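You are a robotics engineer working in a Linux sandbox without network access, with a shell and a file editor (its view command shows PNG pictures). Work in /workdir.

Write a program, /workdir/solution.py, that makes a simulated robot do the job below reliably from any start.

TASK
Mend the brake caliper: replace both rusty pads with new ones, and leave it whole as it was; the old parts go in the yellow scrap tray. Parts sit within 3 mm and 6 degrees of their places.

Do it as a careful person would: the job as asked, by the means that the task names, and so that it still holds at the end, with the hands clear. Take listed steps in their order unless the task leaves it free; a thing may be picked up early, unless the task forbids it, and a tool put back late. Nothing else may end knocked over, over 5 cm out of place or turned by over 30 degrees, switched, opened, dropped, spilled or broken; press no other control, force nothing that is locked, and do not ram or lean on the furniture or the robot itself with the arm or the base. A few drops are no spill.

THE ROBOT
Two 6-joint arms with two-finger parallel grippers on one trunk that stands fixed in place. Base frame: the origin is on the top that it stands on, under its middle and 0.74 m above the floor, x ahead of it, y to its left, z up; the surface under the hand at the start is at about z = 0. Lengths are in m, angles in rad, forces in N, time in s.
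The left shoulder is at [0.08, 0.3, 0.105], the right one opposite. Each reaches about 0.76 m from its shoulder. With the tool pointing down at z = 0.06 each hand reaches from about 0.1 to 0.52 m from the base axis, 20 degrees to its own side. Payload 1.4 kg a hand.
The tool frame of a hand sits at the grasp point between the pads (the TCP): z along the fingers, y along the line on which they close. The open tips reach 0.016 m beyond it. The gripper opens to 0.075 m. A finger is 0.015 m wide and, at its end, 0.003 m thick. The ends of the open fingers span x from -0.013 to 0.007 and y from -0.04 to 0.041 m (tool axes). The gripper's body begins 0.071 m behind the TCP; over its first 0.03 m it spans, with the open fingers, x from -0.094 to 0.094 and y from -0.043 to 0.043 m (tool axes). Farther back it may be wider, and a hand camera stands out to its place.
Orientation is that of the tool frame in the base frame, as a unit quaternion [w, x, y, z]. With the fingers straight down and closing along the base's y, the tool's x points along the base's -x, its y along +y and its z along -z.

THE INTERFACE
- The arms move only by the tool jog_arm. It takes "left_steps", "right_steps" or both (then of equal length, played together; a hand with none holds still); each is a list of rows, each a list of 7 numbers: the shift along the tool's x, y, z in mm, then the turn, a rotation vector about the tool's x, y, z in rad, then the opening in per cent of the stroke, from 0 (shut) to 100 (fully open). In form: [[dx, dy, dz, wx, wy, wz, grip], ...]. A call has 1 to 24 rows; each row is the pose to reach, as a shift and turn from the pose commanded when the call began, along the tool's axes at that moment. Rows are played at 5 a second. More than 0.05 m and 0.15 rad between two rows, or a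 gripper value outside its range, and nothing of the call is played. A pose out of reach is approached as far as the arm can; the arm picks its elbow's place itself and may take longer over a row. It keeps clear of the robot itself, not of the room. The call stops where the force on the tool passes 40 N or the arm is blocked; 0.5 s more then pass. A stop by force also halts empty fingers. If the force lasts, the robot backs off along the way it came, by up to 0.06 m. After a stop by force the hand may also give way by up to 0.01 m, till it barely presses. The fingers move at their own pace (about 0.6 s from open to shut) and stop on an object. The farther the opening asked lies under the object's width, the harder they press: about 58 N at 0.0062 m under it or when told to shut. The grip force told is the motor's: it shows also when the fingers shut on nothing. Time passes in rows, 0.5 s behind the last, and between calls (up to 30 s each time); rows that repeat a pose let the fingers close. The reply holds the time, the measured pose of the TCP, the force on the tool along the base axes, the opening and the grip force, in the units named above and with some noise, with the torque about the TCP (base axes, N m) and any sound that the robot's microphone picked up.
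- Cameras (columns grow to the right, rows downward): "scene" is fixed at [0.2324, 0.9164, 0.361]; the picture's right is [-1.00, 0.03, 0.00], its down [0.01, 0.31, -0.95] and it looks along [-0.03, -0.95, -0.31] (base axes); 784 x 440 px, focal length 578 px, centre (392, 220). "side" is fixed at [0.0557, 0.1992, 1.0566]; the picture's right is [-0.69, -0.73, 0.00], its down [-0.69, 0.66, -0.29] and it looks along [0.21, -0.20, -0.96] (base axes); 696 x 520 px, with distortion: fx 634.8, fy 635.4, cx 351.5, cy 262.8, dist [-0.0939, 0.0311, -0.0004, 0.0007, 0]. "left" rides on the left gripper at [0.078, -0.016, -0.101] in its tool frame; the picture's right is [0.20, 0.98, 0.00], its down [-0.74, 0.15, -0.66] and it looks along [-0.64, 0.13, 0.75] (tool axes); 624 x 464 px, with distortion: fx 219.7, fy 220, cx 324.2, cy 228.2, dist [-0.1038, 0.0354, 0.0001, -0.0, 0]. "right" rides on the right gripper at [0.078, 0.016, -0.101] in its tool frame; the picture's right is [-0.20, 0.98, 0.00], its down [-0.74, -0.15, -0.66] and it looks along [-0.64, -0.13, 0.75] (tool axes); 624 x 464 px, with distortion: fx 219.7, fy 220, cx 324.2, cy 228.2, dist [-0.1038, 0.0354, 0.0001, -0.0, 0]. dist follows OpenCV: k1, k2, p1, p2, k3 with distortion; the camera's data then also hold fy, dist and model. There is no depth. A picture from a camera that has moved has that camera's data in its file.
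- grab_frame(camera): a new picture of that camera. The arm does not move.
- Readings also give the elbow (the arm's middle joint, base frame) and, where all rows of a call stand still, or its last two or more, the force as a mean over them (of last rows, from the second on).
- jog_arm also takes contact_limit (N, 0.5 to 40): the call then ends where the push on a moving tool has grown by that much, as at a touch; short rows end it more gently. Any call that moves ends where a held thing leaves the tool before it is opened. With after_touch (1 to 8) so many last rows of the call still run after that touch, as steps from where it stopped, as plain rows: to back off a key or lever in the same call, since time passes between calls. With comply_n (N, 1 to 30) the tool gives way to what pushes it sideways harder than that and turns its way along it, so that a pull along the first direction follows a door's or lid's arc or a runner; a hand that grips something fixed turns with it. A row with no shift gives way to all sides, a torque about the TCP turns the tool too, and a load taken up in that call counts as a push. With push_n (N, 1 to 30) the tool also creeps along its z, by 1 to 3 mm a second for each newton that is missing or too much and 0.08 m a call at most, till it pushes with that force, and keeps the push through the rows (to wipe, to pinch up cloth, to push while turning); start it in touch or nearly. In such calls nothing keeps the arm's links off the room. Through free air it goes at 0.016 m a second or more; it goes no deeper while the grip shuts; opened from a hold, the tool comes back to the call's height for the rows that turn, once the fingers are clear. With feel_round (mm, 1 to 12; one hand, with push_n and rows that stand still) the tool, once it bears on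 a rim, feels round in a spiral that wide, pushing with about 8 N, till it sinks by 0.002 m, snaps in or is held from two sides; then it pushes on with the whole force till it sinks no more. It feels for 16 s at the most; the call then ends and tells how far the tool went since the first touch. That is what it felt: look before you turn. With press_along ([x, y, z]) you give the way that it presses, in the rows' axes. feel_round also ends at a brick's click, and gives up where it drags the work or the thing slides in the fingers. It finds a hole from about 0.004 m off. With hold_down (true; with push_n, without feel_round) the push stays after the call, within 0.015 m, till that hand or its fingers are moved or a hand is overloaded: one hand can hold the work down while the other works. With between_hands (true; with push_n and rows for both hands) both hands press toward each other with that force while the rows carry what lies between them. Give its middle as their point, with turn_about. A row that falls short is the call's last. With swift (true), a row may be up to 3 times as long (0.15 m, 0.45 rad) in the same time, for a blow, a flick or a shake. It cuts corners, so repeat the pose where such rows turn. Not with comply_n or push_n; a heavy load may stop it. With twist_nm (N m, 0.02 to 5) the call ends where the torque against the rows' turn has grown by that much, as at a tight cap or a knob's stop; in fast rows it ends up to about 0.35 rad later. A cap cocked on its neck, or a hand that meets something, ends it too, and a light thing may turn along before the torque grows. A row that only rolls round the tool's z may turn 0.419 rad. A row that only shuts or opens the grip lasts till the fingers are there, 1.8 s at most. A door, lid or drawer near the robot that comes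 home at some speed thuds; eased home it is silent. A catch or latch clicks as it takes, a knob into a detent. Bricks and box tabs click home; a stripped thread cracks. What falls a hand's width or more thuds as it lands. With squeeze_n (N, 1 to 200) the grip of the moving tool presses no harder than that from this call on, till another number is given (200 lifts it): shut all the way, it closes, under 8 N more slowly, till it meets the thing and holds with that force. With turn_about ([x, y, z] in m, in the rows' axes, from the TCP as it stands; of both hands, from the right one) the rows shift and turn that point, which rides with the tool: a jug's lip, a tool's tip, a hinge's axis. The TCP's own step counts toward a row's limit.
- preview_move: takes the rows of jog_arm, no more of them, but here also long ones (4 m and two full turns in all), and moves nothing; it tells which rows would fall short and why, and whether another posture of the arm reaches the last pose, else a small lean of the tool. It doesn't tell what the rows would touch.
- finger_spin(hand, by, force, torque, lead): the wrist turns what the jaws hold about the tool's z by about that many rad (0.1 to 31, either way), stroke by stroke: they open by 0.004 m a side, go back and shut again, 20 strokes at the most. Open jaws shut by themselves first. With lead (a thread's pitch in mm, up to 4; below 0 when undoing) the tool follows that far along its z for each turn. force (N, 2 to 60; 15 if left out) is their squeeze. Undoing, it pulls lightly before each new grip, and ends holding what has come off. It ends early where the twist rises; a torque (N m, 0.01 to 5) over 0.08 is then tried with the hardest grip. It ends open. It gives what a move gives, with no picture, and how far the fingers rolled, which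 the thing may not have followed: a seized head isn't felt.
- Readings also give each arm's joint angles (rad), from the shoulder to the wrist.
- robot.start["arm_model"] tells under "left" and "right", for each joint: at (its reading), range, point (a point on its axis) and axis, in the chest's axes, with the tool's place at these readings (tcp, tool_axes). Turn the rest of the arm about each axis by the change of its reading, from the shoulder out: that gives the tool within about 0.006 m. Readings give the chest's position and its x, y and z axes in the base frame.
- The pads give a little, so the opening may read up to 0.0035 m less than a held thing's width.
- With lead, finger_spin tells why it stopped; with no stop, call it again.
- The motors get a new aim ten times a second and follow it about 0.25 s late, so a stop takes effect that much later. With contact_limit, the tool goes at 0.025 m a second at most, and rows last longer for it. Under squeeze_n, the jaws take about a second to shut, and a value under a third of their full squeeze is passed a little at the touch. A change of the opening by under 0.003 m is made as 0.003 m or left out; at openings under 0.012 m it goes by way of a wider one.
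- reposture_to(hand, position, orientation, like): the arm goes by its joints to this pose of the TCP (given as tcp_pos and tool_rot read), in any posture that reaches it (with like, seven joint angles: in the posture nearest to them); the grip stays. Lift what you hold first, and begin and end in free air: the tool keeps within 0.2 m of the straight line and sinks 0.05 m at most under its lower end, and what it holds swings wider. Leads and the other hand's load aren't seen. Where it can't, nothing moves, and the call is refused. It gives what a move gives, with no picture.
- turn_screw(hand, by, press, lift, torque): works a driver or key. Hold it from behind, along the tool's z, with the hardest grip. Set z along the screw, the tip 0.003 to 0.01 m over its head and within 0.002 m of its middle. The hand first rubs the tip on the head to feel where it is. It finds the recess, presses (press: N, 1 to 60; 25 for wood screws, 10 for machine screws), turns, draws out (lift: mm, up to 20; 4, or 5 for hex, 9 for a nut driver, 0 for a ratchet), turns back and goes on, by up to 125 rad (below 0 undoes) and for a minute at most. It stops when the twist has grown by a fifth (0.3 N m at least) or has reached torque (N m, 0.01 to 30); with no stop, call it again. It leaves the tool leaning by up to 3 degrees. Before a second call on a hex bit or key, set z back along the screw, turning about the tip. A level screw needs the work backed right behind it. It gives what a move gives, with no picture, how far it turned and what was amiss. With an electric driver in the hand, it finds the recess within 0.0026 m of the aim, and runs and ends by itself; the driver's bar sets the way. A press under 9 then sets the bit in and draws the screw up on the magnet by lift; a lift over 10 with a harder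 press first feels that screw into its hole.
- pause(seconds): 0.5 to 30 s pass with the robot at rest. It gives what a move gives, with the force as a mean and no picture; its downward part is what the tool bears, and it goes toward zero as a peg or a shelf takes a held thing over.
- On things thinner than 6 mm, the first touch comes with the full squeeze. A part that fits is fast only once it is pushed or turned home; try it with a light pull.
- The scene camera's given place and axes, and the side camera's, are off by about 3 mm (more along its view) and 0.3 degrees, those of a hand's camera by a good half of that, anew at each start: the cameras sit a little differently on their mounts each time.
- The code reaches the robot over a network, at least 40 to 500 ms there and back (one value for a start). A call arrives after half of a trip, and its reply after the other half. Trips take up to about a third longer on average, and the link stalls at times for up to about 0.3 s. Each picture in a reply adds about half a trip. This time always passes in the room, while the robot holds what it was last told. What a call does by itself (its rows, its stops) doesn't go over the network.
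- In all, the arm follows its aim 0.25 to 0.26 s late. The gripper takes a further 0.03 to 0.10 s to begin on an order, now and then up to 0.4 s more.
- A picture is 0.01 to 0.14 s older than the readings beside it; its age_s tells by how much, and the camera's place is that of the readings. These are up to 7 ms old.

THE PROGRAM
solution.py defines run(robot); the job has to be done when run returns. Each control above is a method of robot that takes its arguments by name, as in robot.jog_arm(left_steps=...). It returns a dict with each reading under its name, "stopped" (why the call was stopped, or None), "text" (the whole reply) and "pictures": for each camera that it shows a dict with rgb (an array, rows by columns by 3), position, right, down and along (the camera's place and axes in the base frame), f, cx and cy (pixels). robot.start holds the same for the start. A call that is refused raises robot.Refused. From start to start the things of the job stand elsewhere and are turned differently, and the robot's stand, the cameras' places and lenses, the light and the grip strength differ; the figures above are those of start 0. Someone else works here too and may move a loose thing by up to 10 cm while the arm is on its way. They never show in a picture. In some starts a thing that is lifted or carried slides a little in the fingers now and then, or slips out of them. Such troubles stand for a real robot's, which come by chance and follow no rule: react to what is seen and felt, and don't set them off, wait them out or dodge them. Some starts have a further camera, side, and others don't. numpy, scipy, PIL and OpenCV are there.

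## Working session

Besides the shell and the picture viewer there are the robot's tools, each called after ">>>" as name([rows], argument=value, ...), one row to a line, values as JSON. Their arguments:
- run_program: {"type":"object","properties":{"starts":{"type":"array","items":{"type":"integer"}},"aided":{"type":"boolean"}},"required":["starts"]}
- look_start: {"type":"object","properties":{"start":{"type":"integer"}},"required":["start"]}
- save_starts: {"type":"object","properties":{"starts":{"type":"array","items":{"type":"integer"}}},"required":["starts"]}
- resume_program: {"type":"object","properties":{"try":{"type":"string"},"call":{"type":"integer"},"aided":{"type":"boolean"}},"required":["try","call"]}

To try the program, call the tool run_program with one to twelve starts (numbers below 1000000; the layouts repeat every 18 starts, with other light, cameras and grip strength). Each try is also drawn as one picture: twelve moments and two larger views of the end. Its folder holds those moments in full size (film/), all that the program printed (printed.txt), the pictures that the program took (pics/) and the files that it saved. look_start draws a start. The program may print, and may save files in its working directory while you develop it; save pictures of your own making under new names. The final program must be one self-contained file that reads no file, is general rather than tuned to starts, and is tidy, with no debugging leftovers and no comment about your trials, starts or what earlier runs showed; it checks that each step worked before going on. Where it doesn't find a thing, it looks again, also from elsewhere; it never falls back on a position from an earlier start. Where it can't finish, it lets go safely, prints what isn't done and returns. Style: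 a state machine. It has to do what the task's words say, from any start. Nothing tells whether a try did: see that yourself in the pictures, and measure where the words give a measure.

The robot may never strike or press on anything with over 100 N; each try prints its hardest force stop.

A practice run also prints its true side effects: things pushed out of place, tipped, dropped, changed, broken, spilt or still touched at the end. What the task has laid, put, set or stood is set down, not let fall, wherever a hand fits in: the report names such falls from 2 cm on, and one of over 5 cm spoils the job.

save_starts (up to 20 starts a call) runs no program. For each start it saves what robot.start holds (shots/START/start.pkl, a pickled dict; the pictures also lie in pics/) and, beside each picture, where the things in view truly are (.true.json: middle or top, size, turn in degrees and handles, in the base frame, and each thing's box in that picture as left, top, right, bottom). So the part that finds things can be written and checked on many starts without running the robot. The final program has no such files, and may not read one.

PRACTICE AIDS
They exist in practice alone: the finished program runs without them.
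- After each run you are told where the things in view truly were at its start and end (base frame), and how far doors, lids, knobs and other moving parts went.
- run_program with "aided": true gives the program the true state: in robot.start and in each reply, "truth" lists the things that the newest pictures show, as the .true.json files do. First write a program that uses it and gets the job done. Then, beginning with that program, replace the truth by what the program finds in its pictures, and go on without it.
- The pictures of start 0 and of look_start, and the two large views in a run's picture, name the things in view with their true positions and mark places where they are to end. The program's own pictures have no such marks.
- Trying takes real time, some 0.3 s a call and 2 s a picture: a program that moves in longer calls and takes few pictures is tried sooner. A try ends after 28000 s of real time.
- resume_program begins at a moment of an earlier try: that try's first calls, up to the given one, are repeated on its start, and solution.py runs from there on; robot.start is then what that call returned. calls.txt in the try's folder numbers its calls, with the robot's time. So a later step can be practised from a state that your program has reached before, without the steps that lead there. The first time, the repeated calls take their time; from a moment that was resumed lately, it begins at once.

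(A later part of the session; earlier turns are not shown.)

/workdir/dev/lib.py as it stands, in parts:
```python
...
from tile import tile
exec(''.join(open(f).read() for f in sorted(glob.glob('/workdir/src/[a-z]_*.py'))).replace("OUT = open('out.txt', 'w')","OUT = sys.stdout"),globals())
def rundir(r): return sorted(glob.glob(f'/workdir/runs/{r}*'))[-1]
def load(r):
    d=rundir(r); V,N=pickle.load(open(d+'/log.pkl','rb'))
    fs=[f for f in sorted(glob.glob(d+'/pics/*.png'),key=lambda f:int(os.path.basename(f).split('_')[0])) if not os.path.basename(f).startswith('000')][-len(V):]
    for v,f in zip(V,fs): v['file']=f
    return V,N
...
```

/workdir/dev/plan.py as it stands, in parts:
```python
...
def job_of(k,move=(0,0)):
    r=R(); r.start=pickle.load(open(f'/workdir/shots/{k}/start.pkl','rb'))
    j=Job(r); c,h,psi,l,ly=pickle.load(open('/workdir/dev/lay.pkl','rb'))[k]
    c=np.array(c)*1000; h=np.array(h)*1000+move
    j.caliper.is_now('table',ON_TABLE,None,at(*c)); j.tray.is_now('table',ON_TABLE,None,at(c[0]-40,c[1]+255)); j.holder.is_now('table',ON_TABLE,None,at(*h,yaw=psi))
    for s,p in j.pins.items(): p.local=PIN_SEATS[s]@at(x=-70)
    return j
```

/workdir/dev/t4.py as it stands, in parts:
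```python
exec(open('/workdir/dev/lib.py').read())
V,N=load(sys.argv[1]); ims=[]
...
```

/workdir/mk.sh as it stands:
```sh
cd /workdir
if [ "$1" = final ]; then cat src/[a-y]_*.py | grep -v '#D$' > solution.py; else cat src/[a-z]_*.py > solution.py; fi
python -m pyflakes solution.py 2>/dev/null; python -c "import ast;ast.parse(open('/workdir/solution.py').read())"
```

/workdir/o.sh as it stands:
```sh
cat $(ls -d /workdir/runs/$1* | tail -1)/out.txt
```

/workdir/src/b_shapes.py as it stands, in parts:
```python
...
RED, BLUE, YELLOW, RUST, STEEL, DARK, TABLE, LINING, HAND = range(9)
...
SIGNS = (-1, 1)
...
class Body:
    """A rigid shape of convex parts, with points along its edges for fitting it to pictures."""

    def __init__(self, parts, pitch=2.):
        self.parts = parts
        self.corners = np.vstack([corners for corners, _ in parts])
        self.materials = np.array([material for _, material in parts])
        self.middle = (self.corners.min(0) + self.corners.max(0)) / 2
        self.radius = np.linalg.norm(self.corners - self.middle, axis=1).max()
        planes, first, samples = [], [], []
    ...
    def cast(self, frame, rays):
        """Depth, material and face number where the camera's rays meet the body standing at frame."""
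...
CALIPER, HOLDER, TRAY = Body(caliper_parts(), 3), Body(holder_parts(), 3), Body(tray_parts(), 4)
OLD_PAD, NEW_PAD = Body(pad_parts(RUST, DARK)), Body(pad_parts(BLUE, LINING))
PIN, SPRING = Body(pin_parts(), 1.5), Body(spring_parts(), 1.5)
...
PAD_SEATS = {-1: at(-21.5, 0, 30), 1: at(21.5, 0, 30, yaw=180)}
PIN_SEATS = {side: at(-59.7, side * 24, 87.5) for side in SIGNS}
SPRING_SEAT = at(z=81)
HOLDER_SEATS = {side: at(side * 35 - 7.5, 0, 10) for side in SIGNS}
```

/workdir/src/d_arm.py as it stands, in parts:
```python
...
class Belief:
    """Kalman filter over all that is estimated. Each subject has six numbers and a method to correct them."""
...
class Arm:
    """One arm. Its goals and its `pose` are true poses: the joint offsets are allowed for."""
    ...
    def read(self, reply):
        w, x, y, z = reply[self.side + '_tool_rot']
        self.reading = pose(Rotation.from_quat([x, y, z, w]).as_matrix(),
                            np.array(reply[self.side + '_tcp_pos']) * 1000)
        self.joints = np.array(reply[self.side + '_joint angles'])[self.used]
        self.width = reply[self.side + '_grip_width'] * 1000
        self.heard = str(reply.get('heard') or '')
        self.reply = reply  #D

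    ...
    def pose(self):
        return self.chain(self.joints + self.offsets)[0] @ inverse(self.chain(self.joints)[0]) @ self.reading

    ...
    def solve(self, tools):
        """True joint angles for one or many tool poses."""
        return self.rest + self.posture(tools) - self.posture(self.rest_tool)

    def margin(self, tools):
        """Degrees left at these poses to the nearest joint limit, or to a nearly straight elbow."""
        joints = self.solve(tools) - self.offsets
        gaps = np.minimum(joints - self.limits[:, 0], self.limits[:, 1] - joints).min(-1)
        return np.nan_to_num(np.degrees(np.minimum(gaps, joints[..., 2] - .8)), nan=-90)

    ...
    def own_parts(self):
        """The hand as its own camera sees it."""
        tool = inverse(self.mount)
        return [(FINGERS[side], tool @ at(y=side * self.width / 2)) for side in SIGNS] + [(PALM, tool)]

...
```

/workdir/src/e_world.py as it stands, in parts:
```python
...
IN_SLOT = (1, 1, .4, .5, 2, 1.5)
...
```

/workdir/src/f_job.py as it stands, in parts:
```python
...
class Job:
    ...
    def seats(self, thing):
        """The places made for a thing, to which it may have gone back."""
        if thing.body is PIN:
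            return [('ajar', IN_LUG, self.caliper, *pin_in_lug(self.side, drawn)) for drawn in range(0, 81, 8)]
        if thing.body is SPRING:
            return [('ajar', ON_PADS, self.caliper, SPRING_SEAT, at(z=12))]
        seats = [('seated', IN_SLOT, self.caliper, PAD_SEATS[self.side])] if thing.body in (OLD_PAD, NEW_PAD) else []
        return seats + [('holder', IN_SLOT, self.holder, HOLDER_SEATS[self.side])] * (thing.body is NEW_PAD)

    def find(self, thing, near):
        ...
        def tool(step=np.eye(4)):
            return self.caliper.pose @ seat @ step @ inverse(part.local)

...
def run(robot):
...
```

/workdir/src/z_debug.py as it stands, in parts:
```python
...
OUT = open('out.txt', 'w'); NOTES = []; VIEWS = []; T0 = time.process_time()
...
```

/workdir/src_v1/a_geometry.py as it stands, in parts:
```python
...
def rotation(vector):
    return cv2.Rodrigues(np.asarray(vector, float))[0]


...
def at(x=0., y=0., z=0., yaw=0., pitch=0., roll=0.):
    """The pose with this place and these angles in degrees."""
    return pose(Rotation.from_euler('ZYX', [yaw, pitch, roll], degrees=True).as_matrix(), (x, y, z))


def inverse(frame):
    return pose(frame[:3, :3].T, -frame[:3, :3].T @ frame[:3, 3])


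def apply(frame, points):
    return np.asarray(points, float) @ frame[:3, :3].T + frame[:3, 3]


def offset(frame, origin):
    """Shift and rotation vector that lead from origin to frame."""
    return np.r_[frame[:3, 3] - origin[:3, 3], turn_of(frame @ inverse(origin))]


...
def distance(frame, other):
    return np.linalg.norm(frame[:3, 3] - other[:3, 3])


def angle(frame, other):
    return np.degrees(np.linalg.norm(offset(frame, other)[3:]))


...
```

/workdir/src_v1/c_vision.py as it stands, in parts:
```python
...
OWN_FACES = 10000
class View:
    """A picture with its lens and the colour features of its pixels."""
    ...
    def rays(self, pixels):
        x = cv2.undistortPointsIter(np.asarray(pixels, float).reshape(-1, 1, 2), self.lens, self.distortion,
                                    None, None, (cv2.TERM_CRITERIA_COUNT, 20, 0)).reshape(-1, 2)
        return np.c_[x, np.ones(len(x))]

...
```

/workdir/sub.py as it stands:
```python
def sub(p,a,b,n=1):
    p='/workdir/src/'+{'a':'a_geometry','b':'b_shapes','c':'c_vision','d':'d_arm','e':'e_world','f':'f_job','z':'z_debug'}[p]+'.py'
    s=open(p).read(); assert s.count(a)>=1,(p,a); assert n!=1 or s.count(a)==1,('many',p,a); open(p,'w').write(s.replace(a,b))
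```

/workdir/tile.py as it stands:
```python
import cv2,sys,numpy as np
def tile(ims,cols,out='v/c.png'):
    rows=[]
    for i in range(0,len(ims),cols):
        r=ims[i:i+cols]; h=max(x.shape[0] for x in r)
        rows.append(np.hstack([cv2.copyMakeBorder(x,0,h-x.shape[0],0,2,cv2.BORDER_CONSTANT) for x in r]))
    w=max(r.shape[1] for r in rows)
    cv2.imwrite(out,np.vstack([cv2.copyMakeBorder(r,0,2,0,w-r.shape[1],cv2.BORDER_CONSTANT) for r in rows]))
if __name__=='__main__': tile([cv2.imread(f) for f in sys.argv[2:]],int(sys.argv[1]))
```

>>> run_program(starts=[1,4,8,2], aided=true)

```text
start 1: the program crashed; ended at 8 s after 6 calls; force stops 0; side effects: none; picture: runs/013_start1/film.png
truly, at the start (base frame, m): new blue pad middle [0.206, -0.105, 0.043], turned -90.0 degrees; new blue pad middle [0.276, -0.105, 0.043], turned -90.0 degrees; pad spring middle [0.36, 0.1, 0.087], turned -90.0 degrees; pad pin middle [0.352, 0.124, 0.087], turned -90.0 degrees; pad pin middle [0.352, 0.076, 0.087], turned -90.0 degrees; rusty pad middle [0.346, 0.1, 0.063], turned -90.0 degrees; rusty pad middle [0.374, 0.1, 0.063], turned 90.0 degrees; scrap top [0.32, 0.355, 0.004], turned -90.0 degrees; yellow scrap tray middle [0.32, 0.355, 0.014], turned -90.0 degrees; leaflet middle [0.55, 0.222, 0.133], turned -92.0 degrees; pad holder middle [0.241, -0.105, 0.013], turned -90.0 degrees; brake fluid bottle middle [0.68, -0.32, 0.088], turned -90.0 degrees; copper grease can middle [0.67, -0.42, 0.108], turned -105.0 degrees; brake pad box middle [0.67, 0.59, 0.038], turned -86.0 degrees; engine oil bottle middle [0.67, -0.65, 0.112], turned -82.0 degrees
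truly, at the end (base frame, m): new blue pad middle [0.206, -0.105, 0.043], turned -90.0 degrees; new blue pad middle [0.276, -0.105, 0.043], turned -90.0 degrees; pad spring middle [0.36, 0.1, 0.087], turned -90.0 degrees; pad pin middle [0.352, 0.124, 0.087], turned -90.0 degrees; pad pin middle [0.352, 0.076, 0.087], turned -90.0 degrees; rusty pad middle [0.346, 0.1, 0.063], turned -90.0 degrees; rusty pad middle [0.374, 0.1, 0.063], turned 90.0 degrees; scrap top [0.32, 0.355, 0.004], turned -90.0 degrees; pad holder middle [0.241, -0.105, 0.013], turned -90.0 degrees; yellow scrap tray middle [0.32, 0.355, 0.014], turned -90.0 degrees; leaflet middle [0.55, 0.222, 0.133], turned -92.0 degrees; copper grease can middle [0.67, -0.42, 0.108], turned -105.0 degrees; brake fluid bottle middle [0.68, -0.32, 0.088], turned -90.0 degrees
Traceback (most recent call last):
  File "solution.py", line 1354, in run
    state = state()
  File "solution.py", line 1182, in survey
    self.find(thing, near)
    ~~~~~~~~~^^^^^^^^^^^^^
  File "solution.py", line 999, in find
    guesses = self.seats(thing) + self.bench.discover(arm, view, thing, near)
              ~~~~~~~~~~^^^^^^^
  File "solution.py", line 989, in seats
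    return seats + [('holder', IN_SLOT, self.holder, HOLDER_SEATS[self.side])] * (thing.body is NEW_PAD)
                                                     ~~~~~~~~~~~~^^^^^^^^^^^
KeyError: None

start 4: the program crashed; ended at 7 s after 6 calls; force stops 0; side effects: none; picture: runs/013_start4/film.png
truly, at the start (base frame, m): new blue pad middle [0.301, -0.082, 0.043], turned -88.0 degrees; new blue pad middle [0.371, -0.08, 0.043], turned -88.0 degrees; pad spring middle [0.26, 0.1, 0.087], turned -90.0 degrees; pad pin middle [0.252, 0.124, 0.087], turned -90.0 degrees; pad pin middle [0.252, 0.076, 0.087], turned -90.0 degrees; rusty pad middle [0.246, 0.1, 0.063], turned -90.0 degrees; rusty pad middle [0.274, 0.1, 0.063], turned 90.0 degrees; scrap top [0.22, 0.355, 0.004], turned -90.0 degrees; yellow scrap tray middle [0.22, 0.355, 0.014], turned -90.0 degrees; leaflet middle [0.464, 0.237, 0.133], turned -83.0 degrees; brake fluid bottle middle [0.58, -0.32, 0.088], turned -90.0 degrees; copper grease can middle [0.57, -0.42, 0.108], turned -105.0 degrees; pad holder middle [0.336, -0.081, 0.013], turned -88.0 degrees; engine oil bottle middle [0.57, -0.65, 0.112], turned -82.0 degrees; brake pad box middle [0.57, 0.59, 0.038], turned -86.0 degrees
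truly, at the end (base frame, m): new blue pad middle [0.301, -0.082, 0.043], turned -88.0 degrees; new blue pad middle [0.371, -0.08, 0.043], turned -88.0 degrees; pad spring middle [0.26, 0.1, 0.087], turned -90.0 degrees; pad pin middle [0.252, 0.124, 0.087], turned -90.0 degrees; pad pin middle [0.252, 0.076, 0.087], turned -90.0 degrees; rusty pad middle [0.246, 0.1, 0.063], turned -90.0 degrees; rusty pad middle [0.274, 0.1, 0.063], turned 90.0 degrees; scrap top [0.22, 0.355, 0.004], turned -90.0 degrees; leaflet middle [0.464, 0.237, 0.133], turned -83.0 degrees; yellow scrap tray middle [0.22, 0.355, 0.014], turned -90.0 degrees; pad holder middle [0.336, -0.081, 0.013], turned -88.0 degrees; brake fluid bottle middle [0.58, -0.32, 0.088], turned -90.0 degrees; copper grease can middle [0.57, -0.42, 0.108], turned -105.0 degrees
Traceback (most recent call last):
  File "solution.py", line 1354, in run
    state = state()
  File "solution.py", line 1182, in survey
    self.find(thing, near)
    ~~~~~~~~~^^^^^^^^^^^^^
  File "solution.py", line 999, in find
    guesses = self.seats(thing) + self.bench.discover(arm, view, thing, near)
              ~~~~~~~~~~^^^^^^^
  File "solution.py", line 989, in seats
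    return seats + [('holder', IN_SLOT, self.holder, HOLDER_SEATS[self.side])] * (thing.body is NEW_PAD)
                                                     ~~~~~~~~~~~~^^^^^^^^^^^
KeyError: None

start 8: the program crashed; ended at 7 s after 6 calls; force stops 0; side effects: none; picture: runs/013_start8/film.png
truly, at the start (base frame, m): new blue pad middle [0.125, -0.088, 0.043], turned -108.0 degrees; new blue pad middle [0.192, -0.11, 0.043], turned -108.0 degrees; pad spring middle [0.26, 0.1, 0.087], turned -90.0 degrees; pad pin middle [0.252, 0.124, 0.087], turned -90.0 degrees; pad pin middle [0.252, 0.076, 0.087], turned -90.0 degrees; rusty pad middle [0.246, 0.1, 0.063], turned -90.0 degrees; rusty pad middle [0.274, 0.1, 0.063], turned 90.0 degrees; scrap top [0.22, 0.355, 0.004], turned -90.0 degrees; yellow scrap tray middle [0.22, 0.355, 0.014], turned -90.0 degrees; brake fluid bottle middle [0.58, -0.32, 0.088], turned -90.0 degrees; copper grease can middle [0.57, -0.42, 0.108], turned -105.0 degrees; leaflet middle [0.471, 0.099, 0.133], turned -88.0 degrees; pad holder middle [0.159, -0.099, 0.013], turned -108.0 degrees; engine oil bottle middle [0.57, -0.65, 0.112], turned -82.0 degrees; brake pad box middle [0.57, 0.59, 0.038], turned -86.0 degrees
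truly, at the end (base frame, m): new blue pad middle [0.125, -0.088, 0.043], turned -108.0 degrees; new blue pad middle [0.192, -0.11, 0.043], turned -108.0 degrees; pad spring middle [0.26, 0.1, 0.087], turned -90.0 degrees; pad pin middle [0.252, 0.124, 0.087], turned -90.0 degrees; pad pin middle [0.252, 0.076, 0.087], turned -90.0 degrees; rusty pad middle [0.246, 0.1, 0.063], turned -90.0 degrees; rusty pad middle [0.274, 0.1, 0.063], turned 90.0 degrees; scrap top [0.22, 0.355, 0.004], turned -90.0 degrees; leaflet middle [0.471, 0.099, 0.133], turned -88.0 degrees; pad holder middle [0.159, -0.099, 0.013], turned -108.0 degrees; yellow scrap tray middle [0.22, 0.355, 0.014], turned -90.0 degrees; brake fluid bottle middle [0.58, -0.32, 0.088], turned -90.0 degrees; copper grease can middle [0.57, -0.42, 0.108], turned -105.0 degrees
Traceback (most recent call last):
  File "solution.py", line 1354, in run
    state = state()
  File "solution.py", line 1182, in survey
    self.find(thing, near)
    ~~~~~~~~~^^^^^^^^^^^^^
  File "solution.py", line 999, in find
    guesses = self.seats(thing) + self.bench.discover(arm, view, thing, near)
              ~~~~~~~~~~^^^^^^^
  File "solution.py", line 989, in seats
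    return seats + [('holder', IN_SLOT, self.holder, HOLDER_SEATS[self.side])] * (thing.body is NEW_PAD)
                                                     ~~~~~~~~~~~~^^^^^^^^^^^
KeyError: None

start 2: the program crashed; ended at 10 s after 6 calls; force stops 0; side effects: none; picture: runs/013_start2/film.png
truly, at the start (base frame, m): new blue pad middle [0.358, -0.265, 0.043], turned -84.0 degrees; new blue pad middle [0.428, -0.258, 0.043], turned -84.0 degrees; pad spring middle [0.36, -0.05, 0.087], turned -90.0 degrees; pad pin middle [0.352, -0.026, 0.087], turned -90.0 degrees; pad pin middle [0.352, -0.074, 0.087], turned -90.0 degrees; rusty pad middle [0.346, -0.05, 0.063], turned -90.0 degrees; rusty pad middle [0.374, -0.05, 0.063], turned 90.0 degrees; scrap top [0.32, 0.205, 0.004], turned -90.0 degrees; pad holder middle [0.393, -0.261, 0.013], turned -84.0 degrees; yellow scrap tray middle [0.32, 0.205, 0.014], turned -90.0 degrees; leaflet middle [0.595, 0.104, 0.133], turned -86.0 degrees; brake pad box middle [0.67, 0.44, 0.038], turned -86.0 degrees; brake fluid bottle middle [0.68, -0.47, 0.088], turned -90.0 degrees; copper grease can middle [0.67, -0.57, 0.108], turned -105.0 degrees
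truly, at the end (base frame, m): new blue pad middle [0.358, -0.265, 0.043], turned -84.0 degrees; new blue pad middle [0.428, -0.258, 0.043], turned -84.0 degrees; pad spring middle [0.36, -0.05, 0.087], turned -90.0 degrees; pad pin middle [0.352, -0.026, 0.087], turned -90.0 degrees; pad pin middle [0.352, -0.074, 0.087], turned -90.0 degrees; rusty pad middle [0.346, -0.05, 0.063], turned -90.0 degrees; rusty pad middle [0.374, -0.05, 0.063], turned 90.0 degrees; scrap top [0.32, 0.205, 0.004], turned -90.0 degrees; yellow scrap tray middle [0.32, 0.205, 0.014], turned -90.0 degrees; pad holder middle [0.393, -0.261, 0.013], turned -84.0 degrees; leaflet middle [0.595, 0.104, 0.133], turned -86.0 degrees
Traceback (most recent call last):
  File "solution.py", line 1354, in run
    state = state()
  File "solution.py", line 1182, in survey
    self.find(thing, near)
    ~~~~~~~~~^^^^^^^^^^^^^
  File "solution.py", line 999, in find
    guesses = self.seats(thing) + self.bench.discover(arm, view, thing, near)
              ~~~~~~~~~~^^^^^^^
  File "solution.py", line 989, in seats
    return seats + [('holder', IN_SLOT, self.holder, HOLDER_SEATS[self.side])] * (thing.body is NEW_PAD)
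                                                     ~~~~~~~~~~~~^^^^^^^^^^^
KeyError: None
```

```bash
cd /workdir && cat > dev/mock.py <<'E'
# offline stand-in for the robot: ideal arms, pictures rendered from the program's own shapes. Finds logic errors only.
exec(open('/workdir/dev/lib.py').read().replace('"OUT = sys.stdout"','"OUT = open(\'/tmp/mock_%d.txt\' % os.getpid(), \'w\')"'))
RGB={RED:(190,45,40),BLUE:(55,95,165),YELLOW:(215,190,65),RUST:(135,78,42),STEEL:(200,200,196),DARK:(62,62,60),TABLE:(165,134,104),LINING:(105,94,78),HAND:(55,55,53)}
RGB=np.array([RGB[k] for k in range(9)],np.float32)
class Mock:
    class Refused(Exception): pass
    def __init__(s,k,events=()):
        s.start=pickle.load(open(f'/workdir/shots/{k%18}/start.pkl','rb')); s.events=list(events); s.calls=0; s.clock=0; s.pics=0
        c,h,psi,_,_=pickle.load(open('/workdir/dev/lay.pkl','rb'))[k%18]
        C=s.C=at(*np.array(c)*1000); H=at(*np.array(h)*1000,yaw=psi)
        s.T={'caliper':[CALIPER,C],'tray':[TRAY,at(-40,255)@C],'holder':[HOLDER,H],'spring':[SPRING,C@SPRING_SEAT]}
        for d in SIGNS: s.T.update({f'pin{d}':[PIN,C@PIN_SEATS[d]],f'old{d}':[OLD_PAD,C@PAD_SEATS[d]],f'new{d}':[NEW_PAD,H@HOLDER_SEATS[d]]})
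        s.arms={n:Arm(s,n,Belief()) for n in ('left','right')}; s.held={}; s.R={k:v for k,v in s.start.items()}
        for n,a in s.arms.items(): a.tool=a.command=a.reading; a.view=View(s.start['pictures'][n]); a.R=a.view.rays(np.stack(np.meshgrid(np.arange(624),np.arange(464)),-1))
    def reply(s,stop=None,heard=None):
        r=dict(s.R,stopped=stop,heard=heard,clock=round(s.clock,1))
        for n,a in s.arms.items():
            q=Rotation.from_matrix(a.tool[:3,:3]).as_quat(); J=np.zeros(7); J[a.used]=a.solve(a.tool)
            r.update({n+'_tcp_pos':a.tool[:3,3]/1000,n+'_tool_rot':[q[3],*q[:3]],n+'_joint angles':J,n+'_grip_width':a.width/1000})
        return r
    def floor(s,name,F):
        B=s.T[name][0]; m=apply(F,B.middle); l=apply(inverse(s.C),m); low=apply(F,B.corners)[:,2].min()
        if abs(l[0])<25 and abs(l[1])<20: return (81.5 if B is SPRING else 30)-low
        t=apply(inverse(s.T['tray'][1]),m); h=apply(inverse(s.T['holder'][1]),m)
        return (4 if abs(t[0])<80 and abs(t[1])<100 else 10 if abs(h[0])<70 and abs(h[1])<45 else 0)-low
    def settle(s,name):
        B,F=s.T[name]
        if B is PIN: return
        if B is not SPRING and F[2,2]<.9:
            up=F[2,0]>0; m=apply(F,B.middle); yaw=np.degrees(np.arctan2(F[1,1],F[0,1]))-90
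            F=at(m[0],m[1],0,yaw=yaw,pitch=-90 if up else 90)@at(*-B.middle)
        s.T[name][1]=at(z=s.floor(name,F))@F
    def jog_arm(s,left_steps=None,right_steps=None,**o):
        n='left' if left_steps else 'right'; a=s.arms[n]; rows=left_steps or right_steps; s.calls+=1; base=a.command; heard=None
        assert 1<=len(rows)<=24; s.clock+=.2*len(rows)+.8
        for row in rows:
            T=base@pose(rotation(row[3:6]),row[:3]); assert distance(T,a.command)<50 and angle(T,a.command)<8.6,'row'; a.command=T
            if a.margin(T)<-25: print('far',n,a.margin(T))
            if n in s.held:
                name,rel=s.held[n]
                if name[:3]=='pin':
                    d=int(name[3:]); x=(inverse(s.C@PIN_SEATS[d])@T@rel)[0,3]
                    if x>0: heard='snap'
                    T=s.C@PIN_SEATS[d]@at(x=min(x,0))@inverse(rel)
                else: T=at(z=max(0,s.floor(name,T@rel)))@T
                s.T[name][1]=T@rel
            a.tool=T; w=row[6]*.75
            for e in list(s.events):
                if e[0](s):
                    s.events.remove(e); was=n in s.held; e[1](s)
                    if was and n not in s.held: a.width=0; a.command=a.tool; return s.reply('the held thing left the tool')
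            if n in s.held and w>a.width: s.settle(s.held.pop(n)[0])
            if n not in s.held:
                if w<1 and a.width>1:
                    for name,(B,F) in s.T.items():
                        if name in('caliper','tray','holder'): continue
                        ys=np.arange(-a.width/2,a.width/2,.25); P=np.array([(x,y,z) for y in ys for x in (-5,-2,1,4) for z in np.arange(2,15.1,.5)])
                        L=apply(inverse(F)@T,P); ins=(np.maximum.reduceat(B.planes[:,:3]@L.T+B.planes[:,3:],B.first)<0).any(0)
                        if ins.any(): y=P[ins,1]; w=np.ptp(y)+.25; s.T[name][1]=F=T@at(y=-(y.max()+y.min())/2)@inverse(T)@F; s.held[n]=(name,inverse(T)@F); break
                a.width=w
        return s.reply(None,heard)
    def grab_frame(s,camera):
        a=s.arms[camera]; cam=a.tool@a.mount; s.pics+=1
        sc=a.own_parts()+[(B,inverse(cam)@F) for B,F in s.T.values()]
        R=a.R.reshape(464,624,3)[:340].reshape(-1,3)
        d,m,f=cast(sc,R); shade=np.ones(len(f))
        for i,(B,F) in enumerate(sc):
            k=(f>=0)&(f//OWN_FACES==i); N=B.planes[f[k]%OWN_FACES,:3]@(cam@F)[:3,:3].T; shade[k]=.78+.25*N@[-.4,.3,.85]
        im=np.full((464,624,3),50,np.float32); im[:340]=(RGB[m]*shade[:,None]).reshape(340,624,3)
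        im=np.clip(cv2.GaussianBlur(im,(0,0),.7)+np.random.randn(464,624,3)*1.5,0,255).astype(np.uint8)
        if os.environ.get('PICS'): cv2.imwrite(f'/tmp/m_{s.pics-1}.png',im[...,::-1])
        return dict(pictures={camera:dict(s.start['pictures'][camera],rgb=im)})
    def report(s):
        for n,(B,F) in s.T.items():
            if n[:3] in('pin','new','spr'):
                seat=SPRING_SEAT if n=='spring' else (PIN_SEATS if n[0]=='p' else PAD_SEATS)[int(n[3:])]
                e=offset(inverse(s.C)@F,seat); print(n,round(np.linalg.norm(e[:3]),1),round(np.degrees(np.linalg.norm(e[3:]))),end='; ')
            if n[:3]=='old': print(n,apply(inverse(s.T['tray'][1])@F,B.middle).round(),end='; ')
        print(s.calls,'calls',s.pics,'pics',round(s.clock),OUT.name)
def holding(name,z=0,side=None): return lambda s: any(h[0]==name and side in(None,n) for n,h in s.held.items()) and s.T[name][1][2,3]>z
def drop(name,F):
    def f(s): s.held={n:h for n,h in s.held.items() if h[0]!=name}; s.T[name][1]=F(s); s.settle(name)
    return f
def move(names,M):
    def f(s):
        c=at(*s.T[names[0]][1][:3,3])
        for n in names: s.T[n][1]=c@M@inverse(c)@s.T[n][1]
    return f
def save(end=True): pass
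E
cat > /tmp/e.py <<'E'
exec(open('/workdir/sub.py').read())
sub('f',"""        seats = [('seated', IN_SLOT, self.caliper, PAD_SEATS[self.side])] if thing.body in (OLD_PAD, NEW_PAD) else []
        return seats + [('holder', IN_SLOT, self.holder, HOLDER_SEATS[self.side])] * (thing.body is NEW_PAD)
""","""        if thing is not self.part:
            return []
        seats = [('seated', IN_SLOT, self.caliper, PAD_SEATS[self.side])]
        return seats + [('holder', IN_SLOT, self.holder, HOLDER_SEATS[self.side])] * (thing.body is NEW_PAD)
""")
E
python /tmp/e.py
cat > dev/m1.py <<'E'
exec(open('/workdir/dev/mock.py').read())
for k in sys.argv[1:]:
    m=Mock(int(k)); run(m); print(k,end=': '); m.report()
E
time (python dev/m1.py 8 2>&1 | tail -20 & python dev/m1.py 2 2>&1 | tail -20; wait)
```

```text
8: spring 0.1 0; pin-1 0.0 0; old-1 [  0. -37.  12.]; new-1 0.8 0; pin1 0.0 0; old1 [15. 46. 12.]; new1 0.5 0; 222 calls 67 pics 335 /tmp/mock_3647.txt
2: spring 0.1 0; pin-1 0.0 0; old-1 [-15. -45.  12.]; new-1 0.8 0; pin1 0.0 0; old1 [-15.  45.  12.]; new1 0.4 0; 242 calls 73 pics 376 /tmp/mock_3649.txt
real	1m35.479s
user	2m52.258s
sys	0m14.475s
```

```bash
cd /workdir && sh mk.sh && grep -E 'stopover|spot|tray [0-9]|cpu' /tmp/mock_3649.txt
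```

```text
stopover left 25.0 False
spot [215.  -5.] 45.0
tray 25.0 0.5
tray 25.0 0.5
stopover right 24.86 False
spot [ 185. -140.] 0.0
stopover right 25.0 False
spot [110. -80.] 135.0
```

>>> run_program(starts=[1,4,8,2], aided=true)

```text
start 1: the program ran to its end; ended at 490 s after 438 calls; force stops 0; side effects: bp pin1 is still touched; picture: runs/014_start1/film.png
truly, at the start (base frame, m): new blue pad middle [0.206, -0.105, 0.043], turned -90.0 degrees; new blue pad middle [0.276, -0.105, 0.043], turned -90.0 degrees; pad spring middle [0.36, 0.1, 0.087], turned -90.0 degrees; pad pin middle [0.352, 0.124, 0.087], turned -90.0 degrees; pad pin middle [0.352, 0.076, 0.087], turned -90.0 degrees; rusty pad middle [0.346, 0.1, 0.063], turned -90.0 degrees; rusty pad middle [0.374, 0.1, 0.063], turned 90.0 degrees; scrap top [0.32, 0.355, 0.004], turned -90.0 degrees; yellow scrap tray middle [0.32, 0.355, 0.014], turned -90.0 degrees; leaflet middle [0.55, 0.222, 0.133], turned -92.0 degrees; pad holder middle [0.241, -0.105, 0.013], turned -90.0 degrees; brake fluid bottle middle [0.68, -0.32, 0.088], turned -90.0 degrees; copper grease can middle [0.67, -0.42, 0.108], turned -105.0 degrees; brake pad box middle [0.67, 0.59, 0.038], turned -86.0 degrees; engine oil bottle middle [0.67, -0.65, 0.112], turned -82.0 degrees
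truly, at the end (base frame, m): new blue pad middle [0.346, 0.1, 0.063], turned -90.0 degrees; new blue pad middle [0.374, 0.101, 0.063], turned 90.0 degrees; pad spring middle [0.36, 0.101, 0.087], turned -90.0 degrees; pad pin middle [0.282, 0.124, 0.084], turned -89.0 degrees; pad pin middle [0.351, 0.076, 0.087], turned -91.0 degrees; rusty pad middle [0.304, 0.313, 0.012], turned 2.0 degrees; rusty pad middle [0.306, 0.402, 0.012], turned 175.0 degrees; scrap top [0.32, 0.355, 0.004], turned -90.0 degrees; pad holder middle [0.24, -0.104, 0.013], turned -90.0 degrees; leaflet middle [0.55, 0.222, 0.133], turned -92.0 degrees; yellow scrap tray middle [0.32, 0.355, 0.014], turned -90.0 degrees; brake fluid bottle middle [0.68, -0.32, 0.088], turned -90.0 degrees; copper grease can middle [0.67, -0.42, 0.108], turned -105.0 degrees
the pin is not seated as it should be
the left hand was stopped: stopped in row 1 (left hand): the arm was blocked; the commanded pose is now the measured one
the left hand was stopped: stopped in row 1 (left hand): the arm was blocked; the commanded pose is now the measured one
the left hand was stopped: stopped in row 1 (left hand): the arm was blocked; the commanded pose is now the measured one
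the left hand was stopped: stopped in row 1 (left hand): the arm was blocked; the commanded pose is now the measured one
the left hand was stopped: stopped in row 1 (left hand): the arm was blocked; the commanded pose is now the measured one

start 4: the program ran to its end; ended at 449 s after 431 calls; force stops 1, the hardest at 49 N; side effects: bp pin1 is still touched; picture: runs/014_start4/film.png
truly, at the start (base frame, m): new blue pad middle [0.301, -0.082, 0.043], turned -88.0 degrees; new blue pad middle [0.371, -0.08, 0.043], turned -88.0 degrees; pad spring middle [0.26, 0.1, 0.087], turned -90.0 degrees; pad pin middle [0.252, 0.124, 0.087], turned -90.0 degrees; pad pin middle [0.252, 0.076, 0.087], turned -90.0 degrees; rusty pad middle [0.246, 0.1, 0.063], turned -90.0 degrees; rusty pad middle [0.274, 0.1, 0.063], turned 90.0 degrees; scrap top [0.22, 0.355, 0.004], turned -90.0 degrees; yellow scrap tray middle [0.22, 0.355, 0.014], turned -90.0 degrees; leaflet middle [0.464, 0.237, 0.133], turned -83.0 degrees; brake fluid bottle middle [0.58, -0.32, 0.088], turned -90.0 degrees; copper grease can middle [0.57, -0.42, 0.108], turned -105.0 degrees; pad holder middle [0.336, -0.081, 0.013], turned -88.0 degrees; engine oil bottle middle [0.57, -0.65, 0.112], turned -82.0 degrees; brake pad box middle [0.57, 0.59, 0.038], turned -86.0 degrees
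truly, at the end (base frame, m): new blue pad middle [0.246, 0.099, 0.063], turned -90.0 degrees; new blue pad middle [0.274, 0.099, 0.063], turned 90.0 degrees; pad spring middle [0.261, 0.098, 0.087], turned -90.0 degrees; pad pin middle [0.182, 0.124, 0.084], turned -90.0 degrees; pad pin middle [0.252, 0.076, 0.087], turned -90.0 degrees; rusty pad middle [0.22, 0.331, 0.012], turned -5.0 degrees; rusty pad middle [0.233, 0.402, 0.014], turned -138.0 degrees; scrap top [0.22, 0.355, 0.004], turned -90.0 degrees; pad holder middle [0.332, -0.083, 0.013], turned -88.0 degrees; yellow scrap tray middle [0.22, 0.355, 0.014], turned -90.0 degrees; leaflet middle [0.464, 0.237, 0.133], turned -83.0 degrees; brake fluid bottle middle [0.58, -0.32, 0.088], turned -90.0 degrees; copper grease can middle [0.57, -0.42, 0.108], turned -105.0 degrees
something slipped out of the left hand
the left hand was stopped: stopped in row 1 (left hand): the force on the tool passed its limit at 49 N (the readings are from after the stop); the commanded pose is now the measured one
the pin is not seated as it should be
the left hand was stopped: stopped in row 1 (left hand): the arm was blocked (hand on something outside); the commanded pose is now the measured one
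the left hand was stopped: stopped in row 1 (left hand): the arm was blocked (hand on something outside); the commanded pose is now the measured one
the left hand was stopped: stopped in row 1 (left hand): the arm was blocked (hand on something outside); the commanded pose is now the measured one

start 8: the program ran to its end; ended at 386 s after 343 calls; force stops 0; side effects: none; picture: runs/014_start8/film.png
truly, at the start (base frame, m): new blue pad middle [0.125, -0.088, 0.043], turned -108.0 degrees; new blue pad middle [0.192, -0.11, 0.043], turned -108.0 degrees; pad spring middle [0.26, 0.1, 0.087], turned -90.0 degrees; pad pin middle [0.252, 0.124, 0.087], turned -90.0 degrees; pad pin middle [0.252, 0.076, 0.087], turned -90.0 degrees; rusty pad middle [0.246, 0.1, 0.063], turned -90.0 degrees; rusty pad middle [0.274, 0.1, 0.063], turned 90.0 degrees; scrap top [0.22, 0.355, 0.004], turned -90.0 degrees; yellow scrap tray middle [0.22, 0.355, 0.014], turned -90.0 degrees; brake fluid bottle middle [0.58, -0.32, 0.088], turned -90.0 degrees; copper grease can middle [0.57, -0.42, 0.108], turned -105.0 degrees; leaflet middle [0.471, 0.099, 0.133], turned -88.0 degrees; pad holder middle [0.159, -0.099, 0.013], turned -108.0 degrees; engine oil bottle middle [0.57, -0.65, 0.112], turned -82.0 degrees; brake pad box middle [0.57, 0.59, 0.038], turned -86.0 degrees
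truly, at the end (base frame, m): new blue pad middle [0.246, 0.1, 0.063], turned -90.0 degrees; new blue pad middle [0.274, 0.101, 0.063], turned 90.0 degrees; pad spring middle [0.262, 0.1, 0.087], turned -90.0 degrees; pad pin middle [0.251, 0.124, 0.087], turned -90.0 degrees; pad pin middle [0.252, 0.076, 0.087], turned -90.0 degrees; rusty pad middle [0.21, 0.347, 0.012], turned -5.0 degrees; rusty pad middle [0.23, 0.401, 0.015], turned -155.0 degrees; scrap top [0.22, 0.355, 0.004], turned -90.0 degrees; yellow scrap tray middle [0.22, 0.355, 0.014], turned -90.0 degrees; pad holder middle [0.159, -0.099, 0.013], turned -108.0 degrees; leaflet middle [0.471, 0.099, 0.133], turned -88.0 degrees; brake fluid bottle middle [0.58, -0.32, 0.088], turned -90.0 degrees; copper grease can middle [0.57, -0.42, 0.108], turned -105.0 degrees; brake pad box middle [0.57, 0.59, 0.038], turned -86.0 degrees

start 2: the program ran to its end; ended at 272 s after 170 calls; force stops 0; side effects: none; picture: runs/014_start2/film.png
truly, at the start (base frame, m): new blue pad middle [0.358, -0.265, 0.043], turned -84.0 degrees; new blue pad middle [0.428, -0.258, 0.043], turned -84.0 degrees; pad spring middle [0.36, -0.05, 0.087], turned -90.0 degrees; pad pin middle [0.352, -0.026, 0.087], turned -90.0 degrees; pad pin middle [0.352, -0.074, 0.087], turned -90.0 degrees; rusty pad middle [0.346, -0.05, 0.063], turned -90.0 degrees; rusty pad middle [0.374, -0.05, 0.063], turned 90.0 degrees; scrap top [0.32, 0.205, 0.004], turned -90.0 degrees; pad holder middle [0.393, -0.261, 0.013], turned -84.0 degrees; yellow scrap tray middle [0.32, 0.205, 0.014], turned -90.0 degrees; leaflet middle [0.595, 0.104, 0.133], turned -86.0 degrees; brake pad box middle [0.67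, 0.44, 0.038], turned -86.0 degrees; brake fluid bottle middle [0.68, -0.47, 0.088], turned -90.0 degrees; copper grease can middle [0.67, -0.57, 0.108], turned -105.0 degrees
truly, at the end (base frame, m): new blue pad middle [0.358, -0.265, 0.043], turned -84.0 degrees; new blue pad middle [0.428, -0.258, 0.043], turned -84.0 degrees; pad spring middle [0.215, 0.01, 0.006], turned -44.0 degrees; pad pin middle [0.282, -0.026, 0.084], turned -90.0 degrees; pad pin middle [0.283, -0.074, 0.084], turned -90.0 degrees; rusty pad middle [0.304, 0.165, 0.012], turned 2.0 degrees; rusty pad middle [0.302, 0.252, 0.012], turned 163.0 degrees; scrap top [0.32, 0.205, 0.004], turned -90.0 degrees; pad holder middle [0.393, -0.261, 0.013], turned -84.0 degrees; yellow scrap tray middle [0.32, 0.205, 0.014], turned -90.0 degrees; brake fluid bottle middle [0.68, -0.47, 0.088], turned -90.0 degrees; leaflet middle [0.595, 0.104, 0.133], turned -86.0 degrees; copper grease can middle [0.67, -0.57, 0.108], turned -105.0 degrees
the holder is not where it was
the new pad is not where it was
the holder is not where it was
the new pad is not where it was
the new pad is not where it was
there is no way to take the new pad
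```

```bash
cd /workdir && sh o.sh 014_start1 | cut -c1-190 | awk '/== seat_spring/{f=1} f' | head -90
```

```text
== seat_spring spring 0 308.8
  #56 n94 spring q0.70 n180 l0.90 [-0.1 0.3 -0.3 -0.5 0.0 0.0] 
    in hand [0.3 -0.2 0.9 -0.0 1.5 -0.2] 49.5
  #56 n95 caliper q0.75 n428 l0.82 [0.5 0.5 0.8 -0.1 -0.0 0.2] 
  #57 n96 spring q0.63 n161 l0.88 [-0.0 0.3 0.2 -0.2 -0.0 -0.1] 
    in hand [0.6 -0.3 0.7 -0.0 1.3 -0.2] 49.5
  #57 n97 caliper q0.73 n379 l0.76 [-1.0 -0.3 -0.4 -0.0 0.1 -0.1] 
  lower 3 0.3 [0.0 -0.3 4.6 0.2 -0.0 -0.0]
  lower 0 0.3 [0.1 -0.1 2.2 0.1 0.1 0.1]
  lower -2 0.3 [-0.2 -0.6 -0.6 0.1 -0.0 -0.0]
  lower -4 0.3 [0.0 -0.1 -1.7 0.1 0.0 0.1]
  lower -7 0.3 [-0.3 -0.4 -2.4 -0.0 -0.2 0.1]
  #58 n98 caliper q0.72 n436 l0.72 [-1.3 -0.4 -0.9 0.1 0.2 -0.2] 
  #58 n99 spring q0.74 n248 l0.94 [-0.1 0.4 -0.4 -0.2 -0.4 0.2] 
  #59 n100 caliper q0.76 n736 l0.89 [0.2 -0.2 -0.3 -0.0 -0.0 0.1] 
  #59 n101 spring q0.78 n267 l0.81 [-0.0 0.3 0.2 0.2 0.1 -0.1] 
spring [-0.2 0.6 -0.2 0.0 -0.3 0.1] [([0, 1, 87], -90.0, 0)]
== take pin -1 333.7
  #60 n102 caliper q0.76 n649 l0.81 [0.7 -0.5 0.4 -0.1 -0.1 0.0] 
  #60 n103 pin q0.79 n290 l0.72 [-1.2 -0.5 -0.2 -0.0 -0.1 0.3] 
  #61 n104 caliper q0.73 n521 l0.82 [-0.5 -1.0 0.5 -0.1 -0.0 -0.2] 
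  #61 n105 pin q0.71 n208 l0.73 [-0.3 -0.1 0.1 -0.0 0.0 0.1] 
grasp pin 13.2 [0.5 0.2 0.1 0.2 0.0 0.1]
== press_pin pin -1 342.9
  slide 68 F0.0 [-0.6 0.7 -0.1 0.0 0.1 -0.0] [-1.4, 1.6, -2.9]  [(67, 0, 86, -1.0, 1)]
  slide 63 F0.2 [-0.5 0.7 0.5 0.1 0.3 0.1] [-1.5, -0.2, -1.2]  [(62, 0, 87, -1.0, 0)]
  slide 59 F0.4 [0.1 0.5 0.4 0.1 0.2 0.1] [-1.6, 1.4, -0.5]  [(57, 0, 87, 0.0, 1)]
  slide 54 F0.3 [-0.2 -0.3 0.4 0.1 0.0 -0.0] [1.5, -1.4, 0.1]  [(52, 0, 87, 0.0, 1)]
  slide 49 F0.4 [-2.6 0.6 -0.2 -0.1 0.5 0.0] [-4.8, 3.3, -0.8]  [(51, 0, 86, -1.0, 1)]
  slide 47 F1.2 [-4.1 1.4 -0.8 0.3 0.7 -0.2] [-4.1, 0.8, 0.7]  [(50, 0, 86, -1.0, 1)]
  slide 46 F2.4 [-3.7 0.9 -0.8 -0.1 1.1 -0.2] [-7.1, 1.3, 1.2]  [(49, 0, 86, 0.0, 1)]
  slide 45 F3.5 [-1.5 0.9 0.8 -0.2 0.8 0.1] [-2.0, -2.3, 0.5]  [(46, 0, 86, 0.0, 1)]
  slide 41 F4.0 [-1.7 1.1 1.2 -0.3 0.9 0.2] [-6.4, 0.0, -1.4]  [(43, 0, 87, 0.0, 0)]
  slide 38 F4.5 [-4.1 1.0 0.7 -0.3 1.2 0.1] [-8.8, 0.7, 1.6]  [(43, 0, 87, 0.0, 1)]
  slide 37 F5.7 [-4.3 0.7 0.8 -0.5 1.8 0.1] [-9.9, 0.9, 1.9]  [(42, 0, 86, 0.0, 1)]
  slide 37 F7.0 [-4.2 0.4 0.6 -0.4 1.5 0.2] [-8.0, -0.1, 1.8]  [(42, 0, 86, 0.0, 1)]
  slide 36 F8.2 [-4.2 0.7 1.1 -0.3 1.7 -0.1] [-13.1, 1.1, -0.8]  [(42, 0, 87, 0.0, 1)]
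  slide 36 F9.5 [-4.0 0.9 1.1 -0.2 1.7 -0.0] [-14.1, 1.4, -0.5]  [(41, 0, 87, 0.0, 1)]
  slide 35 F10.6 [-2.8 0.4 1.5 -0.4 1.3 0.3] [-10.3, -0.7, 0.6]  [(39, 0, 87, 0.0, 1)]
  slide 33 F11.4 [0.3 0.0 2.2 -0.7 0.7 0.3] [-10.9, -1.1, -0.2]  [(34, 0, 87, 0.0, 0)]
  slide 28 F11.4 [0.4 -0.2 2.1 -0.6 0.5 0.4] [-12.7, 3.9, -1.8]  [(29, 0, 87, 0.0, 0)]
  slide 22 F11.3 [1.0 0.5 2.0 -0.7 0.3 0.3] [-12.2, 1.3, -2.5]  [(23, 0, 87, 0.0, 0)]
  slide 16 F11.0 [0.9 0.2 2.2 -0.5 0.7 0.6] [-12.5, 3.0, -1.8]  [(17, 0, 87, 0.0, 0)]
  slide 11 F10.8 [1.3 0.3 1.8 -0.7 0.5 0.5] [-12.7, 1.9, -1.9]  [(11, 0, 87, 0.0, 0)]
  slide 4 F10.5 [0.3 0.8 1.7 -0.6 0.4 0.3] [-11.7, 2.8, -1.1]  [(5, 0, 87, 0.0, 0)]
  slide -1 F10.4 [0.3 0.9 1.9 -0.6 0.3 0.3] [-13.4, 2.8, -1.9] snap [(0, 0, 87, 0.0, 0)]
  #62 n106 caliper q0.69 n612 l0.90 [0.7 0.0 -0.2 -0.0 -0.0 0.2] 
  #62 n107 pin q0.64 n119 l0.75 [0.1 -0.1 0.1 -0.0 -0.0 0.5] 
released 2.48 [(0, 0, 87, 0.0, 1)]
TROUBLE the pin is not seated as it should be [([-78, 24, 84], -89.0, 94), ([-8, -24, 87], -90.0, 91)]
== regroup pin -1 370.3
== take pin -1 371.9
  #63 n108 caliper q0.69 n596 l0.88 [0.3 0.7 0.1 0.1 -0.0 0.2] 
  #63 n109 pin q0.67 n121 l0.73 [0.1 0.0 0.0 -0.0 -0.0 0.2] 
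  #64 n110 caliper q0.65 n468 l0.85 [0.2 -0.7 0.0 -0.1 -0.0 -0.1] 
  #64 n111 pin q0.56 n82 l0.74 [-0.0 0.1 -0.1 -0.0 -0.1 -0.1] 
grasp pin 12.7 [0.0 0.6 -0.2 -0.2 0.3 0.0]
== press_pin pin -1 377.1
  slide -2 F0.0 [-4.0 0.8 -0.5 0.3 0.5 0.4] [-4.2, 1.0, 2.0]  [(0, 0, 87, 0.0, 1)]
  slide -3 F1.1 [-4.5 0.6 -0.3 0.3 1.2 0.3] [-5.8, 1.2, 2.4]  [(0, 0, 87, 0.0, 1)]
  slide -3 F2.3 [-4.6 0.7 -0.2 0.2 1.3 0.2] [-7.0, 0.2, 1.5]  [(0, 0, 87, 0.0, 1)]
  slide -4 F3.6 [-4.4 0.9 -0.3 -0.0 1.4 0.3] [-8.9, -0.9, 1.4]  [(0, 0, 87, 0.0, 1)]
  slide -4 F4.8 [-4.5 0.7 -0.2 0.1 1.5 0.3] [-11.0, 0.6, 2.7]  [(0, 0, 87, 0.0, 1)]
  slide -4 F6.0 [-4.5 1.0 0.1 -0.1 1.6 0.2] [-9.9, -1.4, 5.1]  [(0, 0, 87, 0.0, 1)]
  slide -5 F7.2 [-4.4 0.9 0.3 -0.2 1.8 0.2] [-13.8, 0.6, 1.8]  [(0, 0, 87, 0.0, 1)]
  slide -5 F8.4 [-4.5 0.7 0.2 -0.1 1.9 0.2] [-14.8, 0.0, 1.9]  [(0, 0, 87, 0.0, 1)]
  slide -5 F9.6 [-4.7 0.5 0.3 -0.1 1.8 0.2] [-11.4, -0.9, 3.9]  [(0, 0, 87, 0.0, 1)]
  slide -5 F10.9 [-4.4 0.6 0.4 -0.3 1.8 0.3] [-16.3, -0.9, 1.5]  [(0, 0, 87, 0.0, 1)]
  slide -6 F12.1 [-4.4 0.7 0.7 -0.5 1.8 0.3] [-14.5, -3.3, 4.3]  [(0, 0, 87, 0.0, 0)]
  slide -6 F13.3 [-4.4 0.7 0.8 -0.5 1.8 0.4] [-19.9, 1.5, 1.2]  [(0, 0, 87, 0.0, 0)]
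  slide -7 F14.4 [-4.5 0.8 1.0 -0.6 2.1 0.5] [-20.4, -2.4, 2.9]  [(0, 0, 87, 0.0, 0)]
  slide -7 F15.7 [-4.6 0.7 0.9 -0.6 2.0 0.5] [-18.7, -1.3, 5.0]  [(0, 0, 87, 0.0, 0)]
  slide -7 F16.9 [-4.5 0.7 1.2 -0.9 2.1 0.4] [-21.7, -2.7, 1.8]  [(0, 0, 87, 0.0, 0)]
  slide -7 F18.1 [-4.4 0.6 1.3 -1.0 2.4 0.5] [-24.6, 0.0, -1.6]  [(0, 0, 87, 0.0, 0)]
  slide -8 F19.3 [-4.5 0.6 1.5 -1.1 2.4 0.5] [-25.0, -0.4, -1.3]  [(0, 0, 87, 0.0, 0)]
  slide -8 F20.5 [-3.9 0.6 1.8 -0.9 2.5 0.6] [-27.2, 1.3, -1.3]  [(0, 0, 87, 0.0, 0)]
  slide -9 F21.6 [-4.2 0.6 1.9 -1.0 2.7 0.7] [-28.1, 0.4, -2.4]  [(0, 0, 87, 0.0, 0)]
  slide -9 F22.7 [-4.3 0.4 2.1 -1.1 2.8 0.7] [-30.4, 2.1, -0.8]  [(0, 0, 87, 0.0, 0)]
  slide -10 F23.9 [-4.3 0.5 2.2 -1.2 3.0 0.6] [-29.2, -1.2, 0.1]  [(0, 0, 87, 0.0, 0)]
  slide -10 F25.0 [-4.3 0.6 2.3 -1.5 3.1 0.8] [-28.8, -4.0, -0.3]  [(0, 0, 87, 0.0, 0)]
TROUBLE the left hand was stopped: stopped in row 1 (left hand): the arm was blocked; the commanded pose is now the measured one [([-78, 24, 84], -89.0, 94), ([-9, -24, 87], -90.0, 90)]
== regroup pin -1 398.9
== press_pin pin -1 398.9
  slide -3 F0.0 [-4.0 1.2 -0.4 0.1 0.3 -0.0] [-6.9, 1.0, 2.2]  [(1, 0, 87, 0.0, 0)]
  slide -4 F1.1 [-4.4 1.3 -0.1 0.1 0.9 -0.2] [-8.9, 0.8, 1.2]  [(1, 0, 87, 0.0, 0)]
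  slide -5 F2.2 [-4.5 1.2 0.3 -0.1 0.9 -0.1] [-8.6, -0.8, 2.4]  [(1, 0, 87, 0.0, 0)]
  slide -5 F3.5 [-4.5 1.2 0.3 -0.1 0.9 -0.1] [-11.9, 2.1, 0.1]  [(1, 0, 87, 0.0, 0)]
  slide -5 F4.7 [-3.9 1.2 0.2 -0.3 1.1 -0.0] [-11.0, -3.5, 4.1]  [(0, 0, 87, 0.0, 0)]
  slide -6 F5.7 [-4.6 1.0 0.3 -0.1 1.3 0.0] [-13.1, 2.4, -0.2]  [(0, 0, 87, 0.0, 0)]
  slide -7 F6.9 [-4.4 1.1 0.3 -0.3 1.1 0.1] [-16.2, -0.2, 1.5]  [(0, 0, 87, 0.0, 0)]
```

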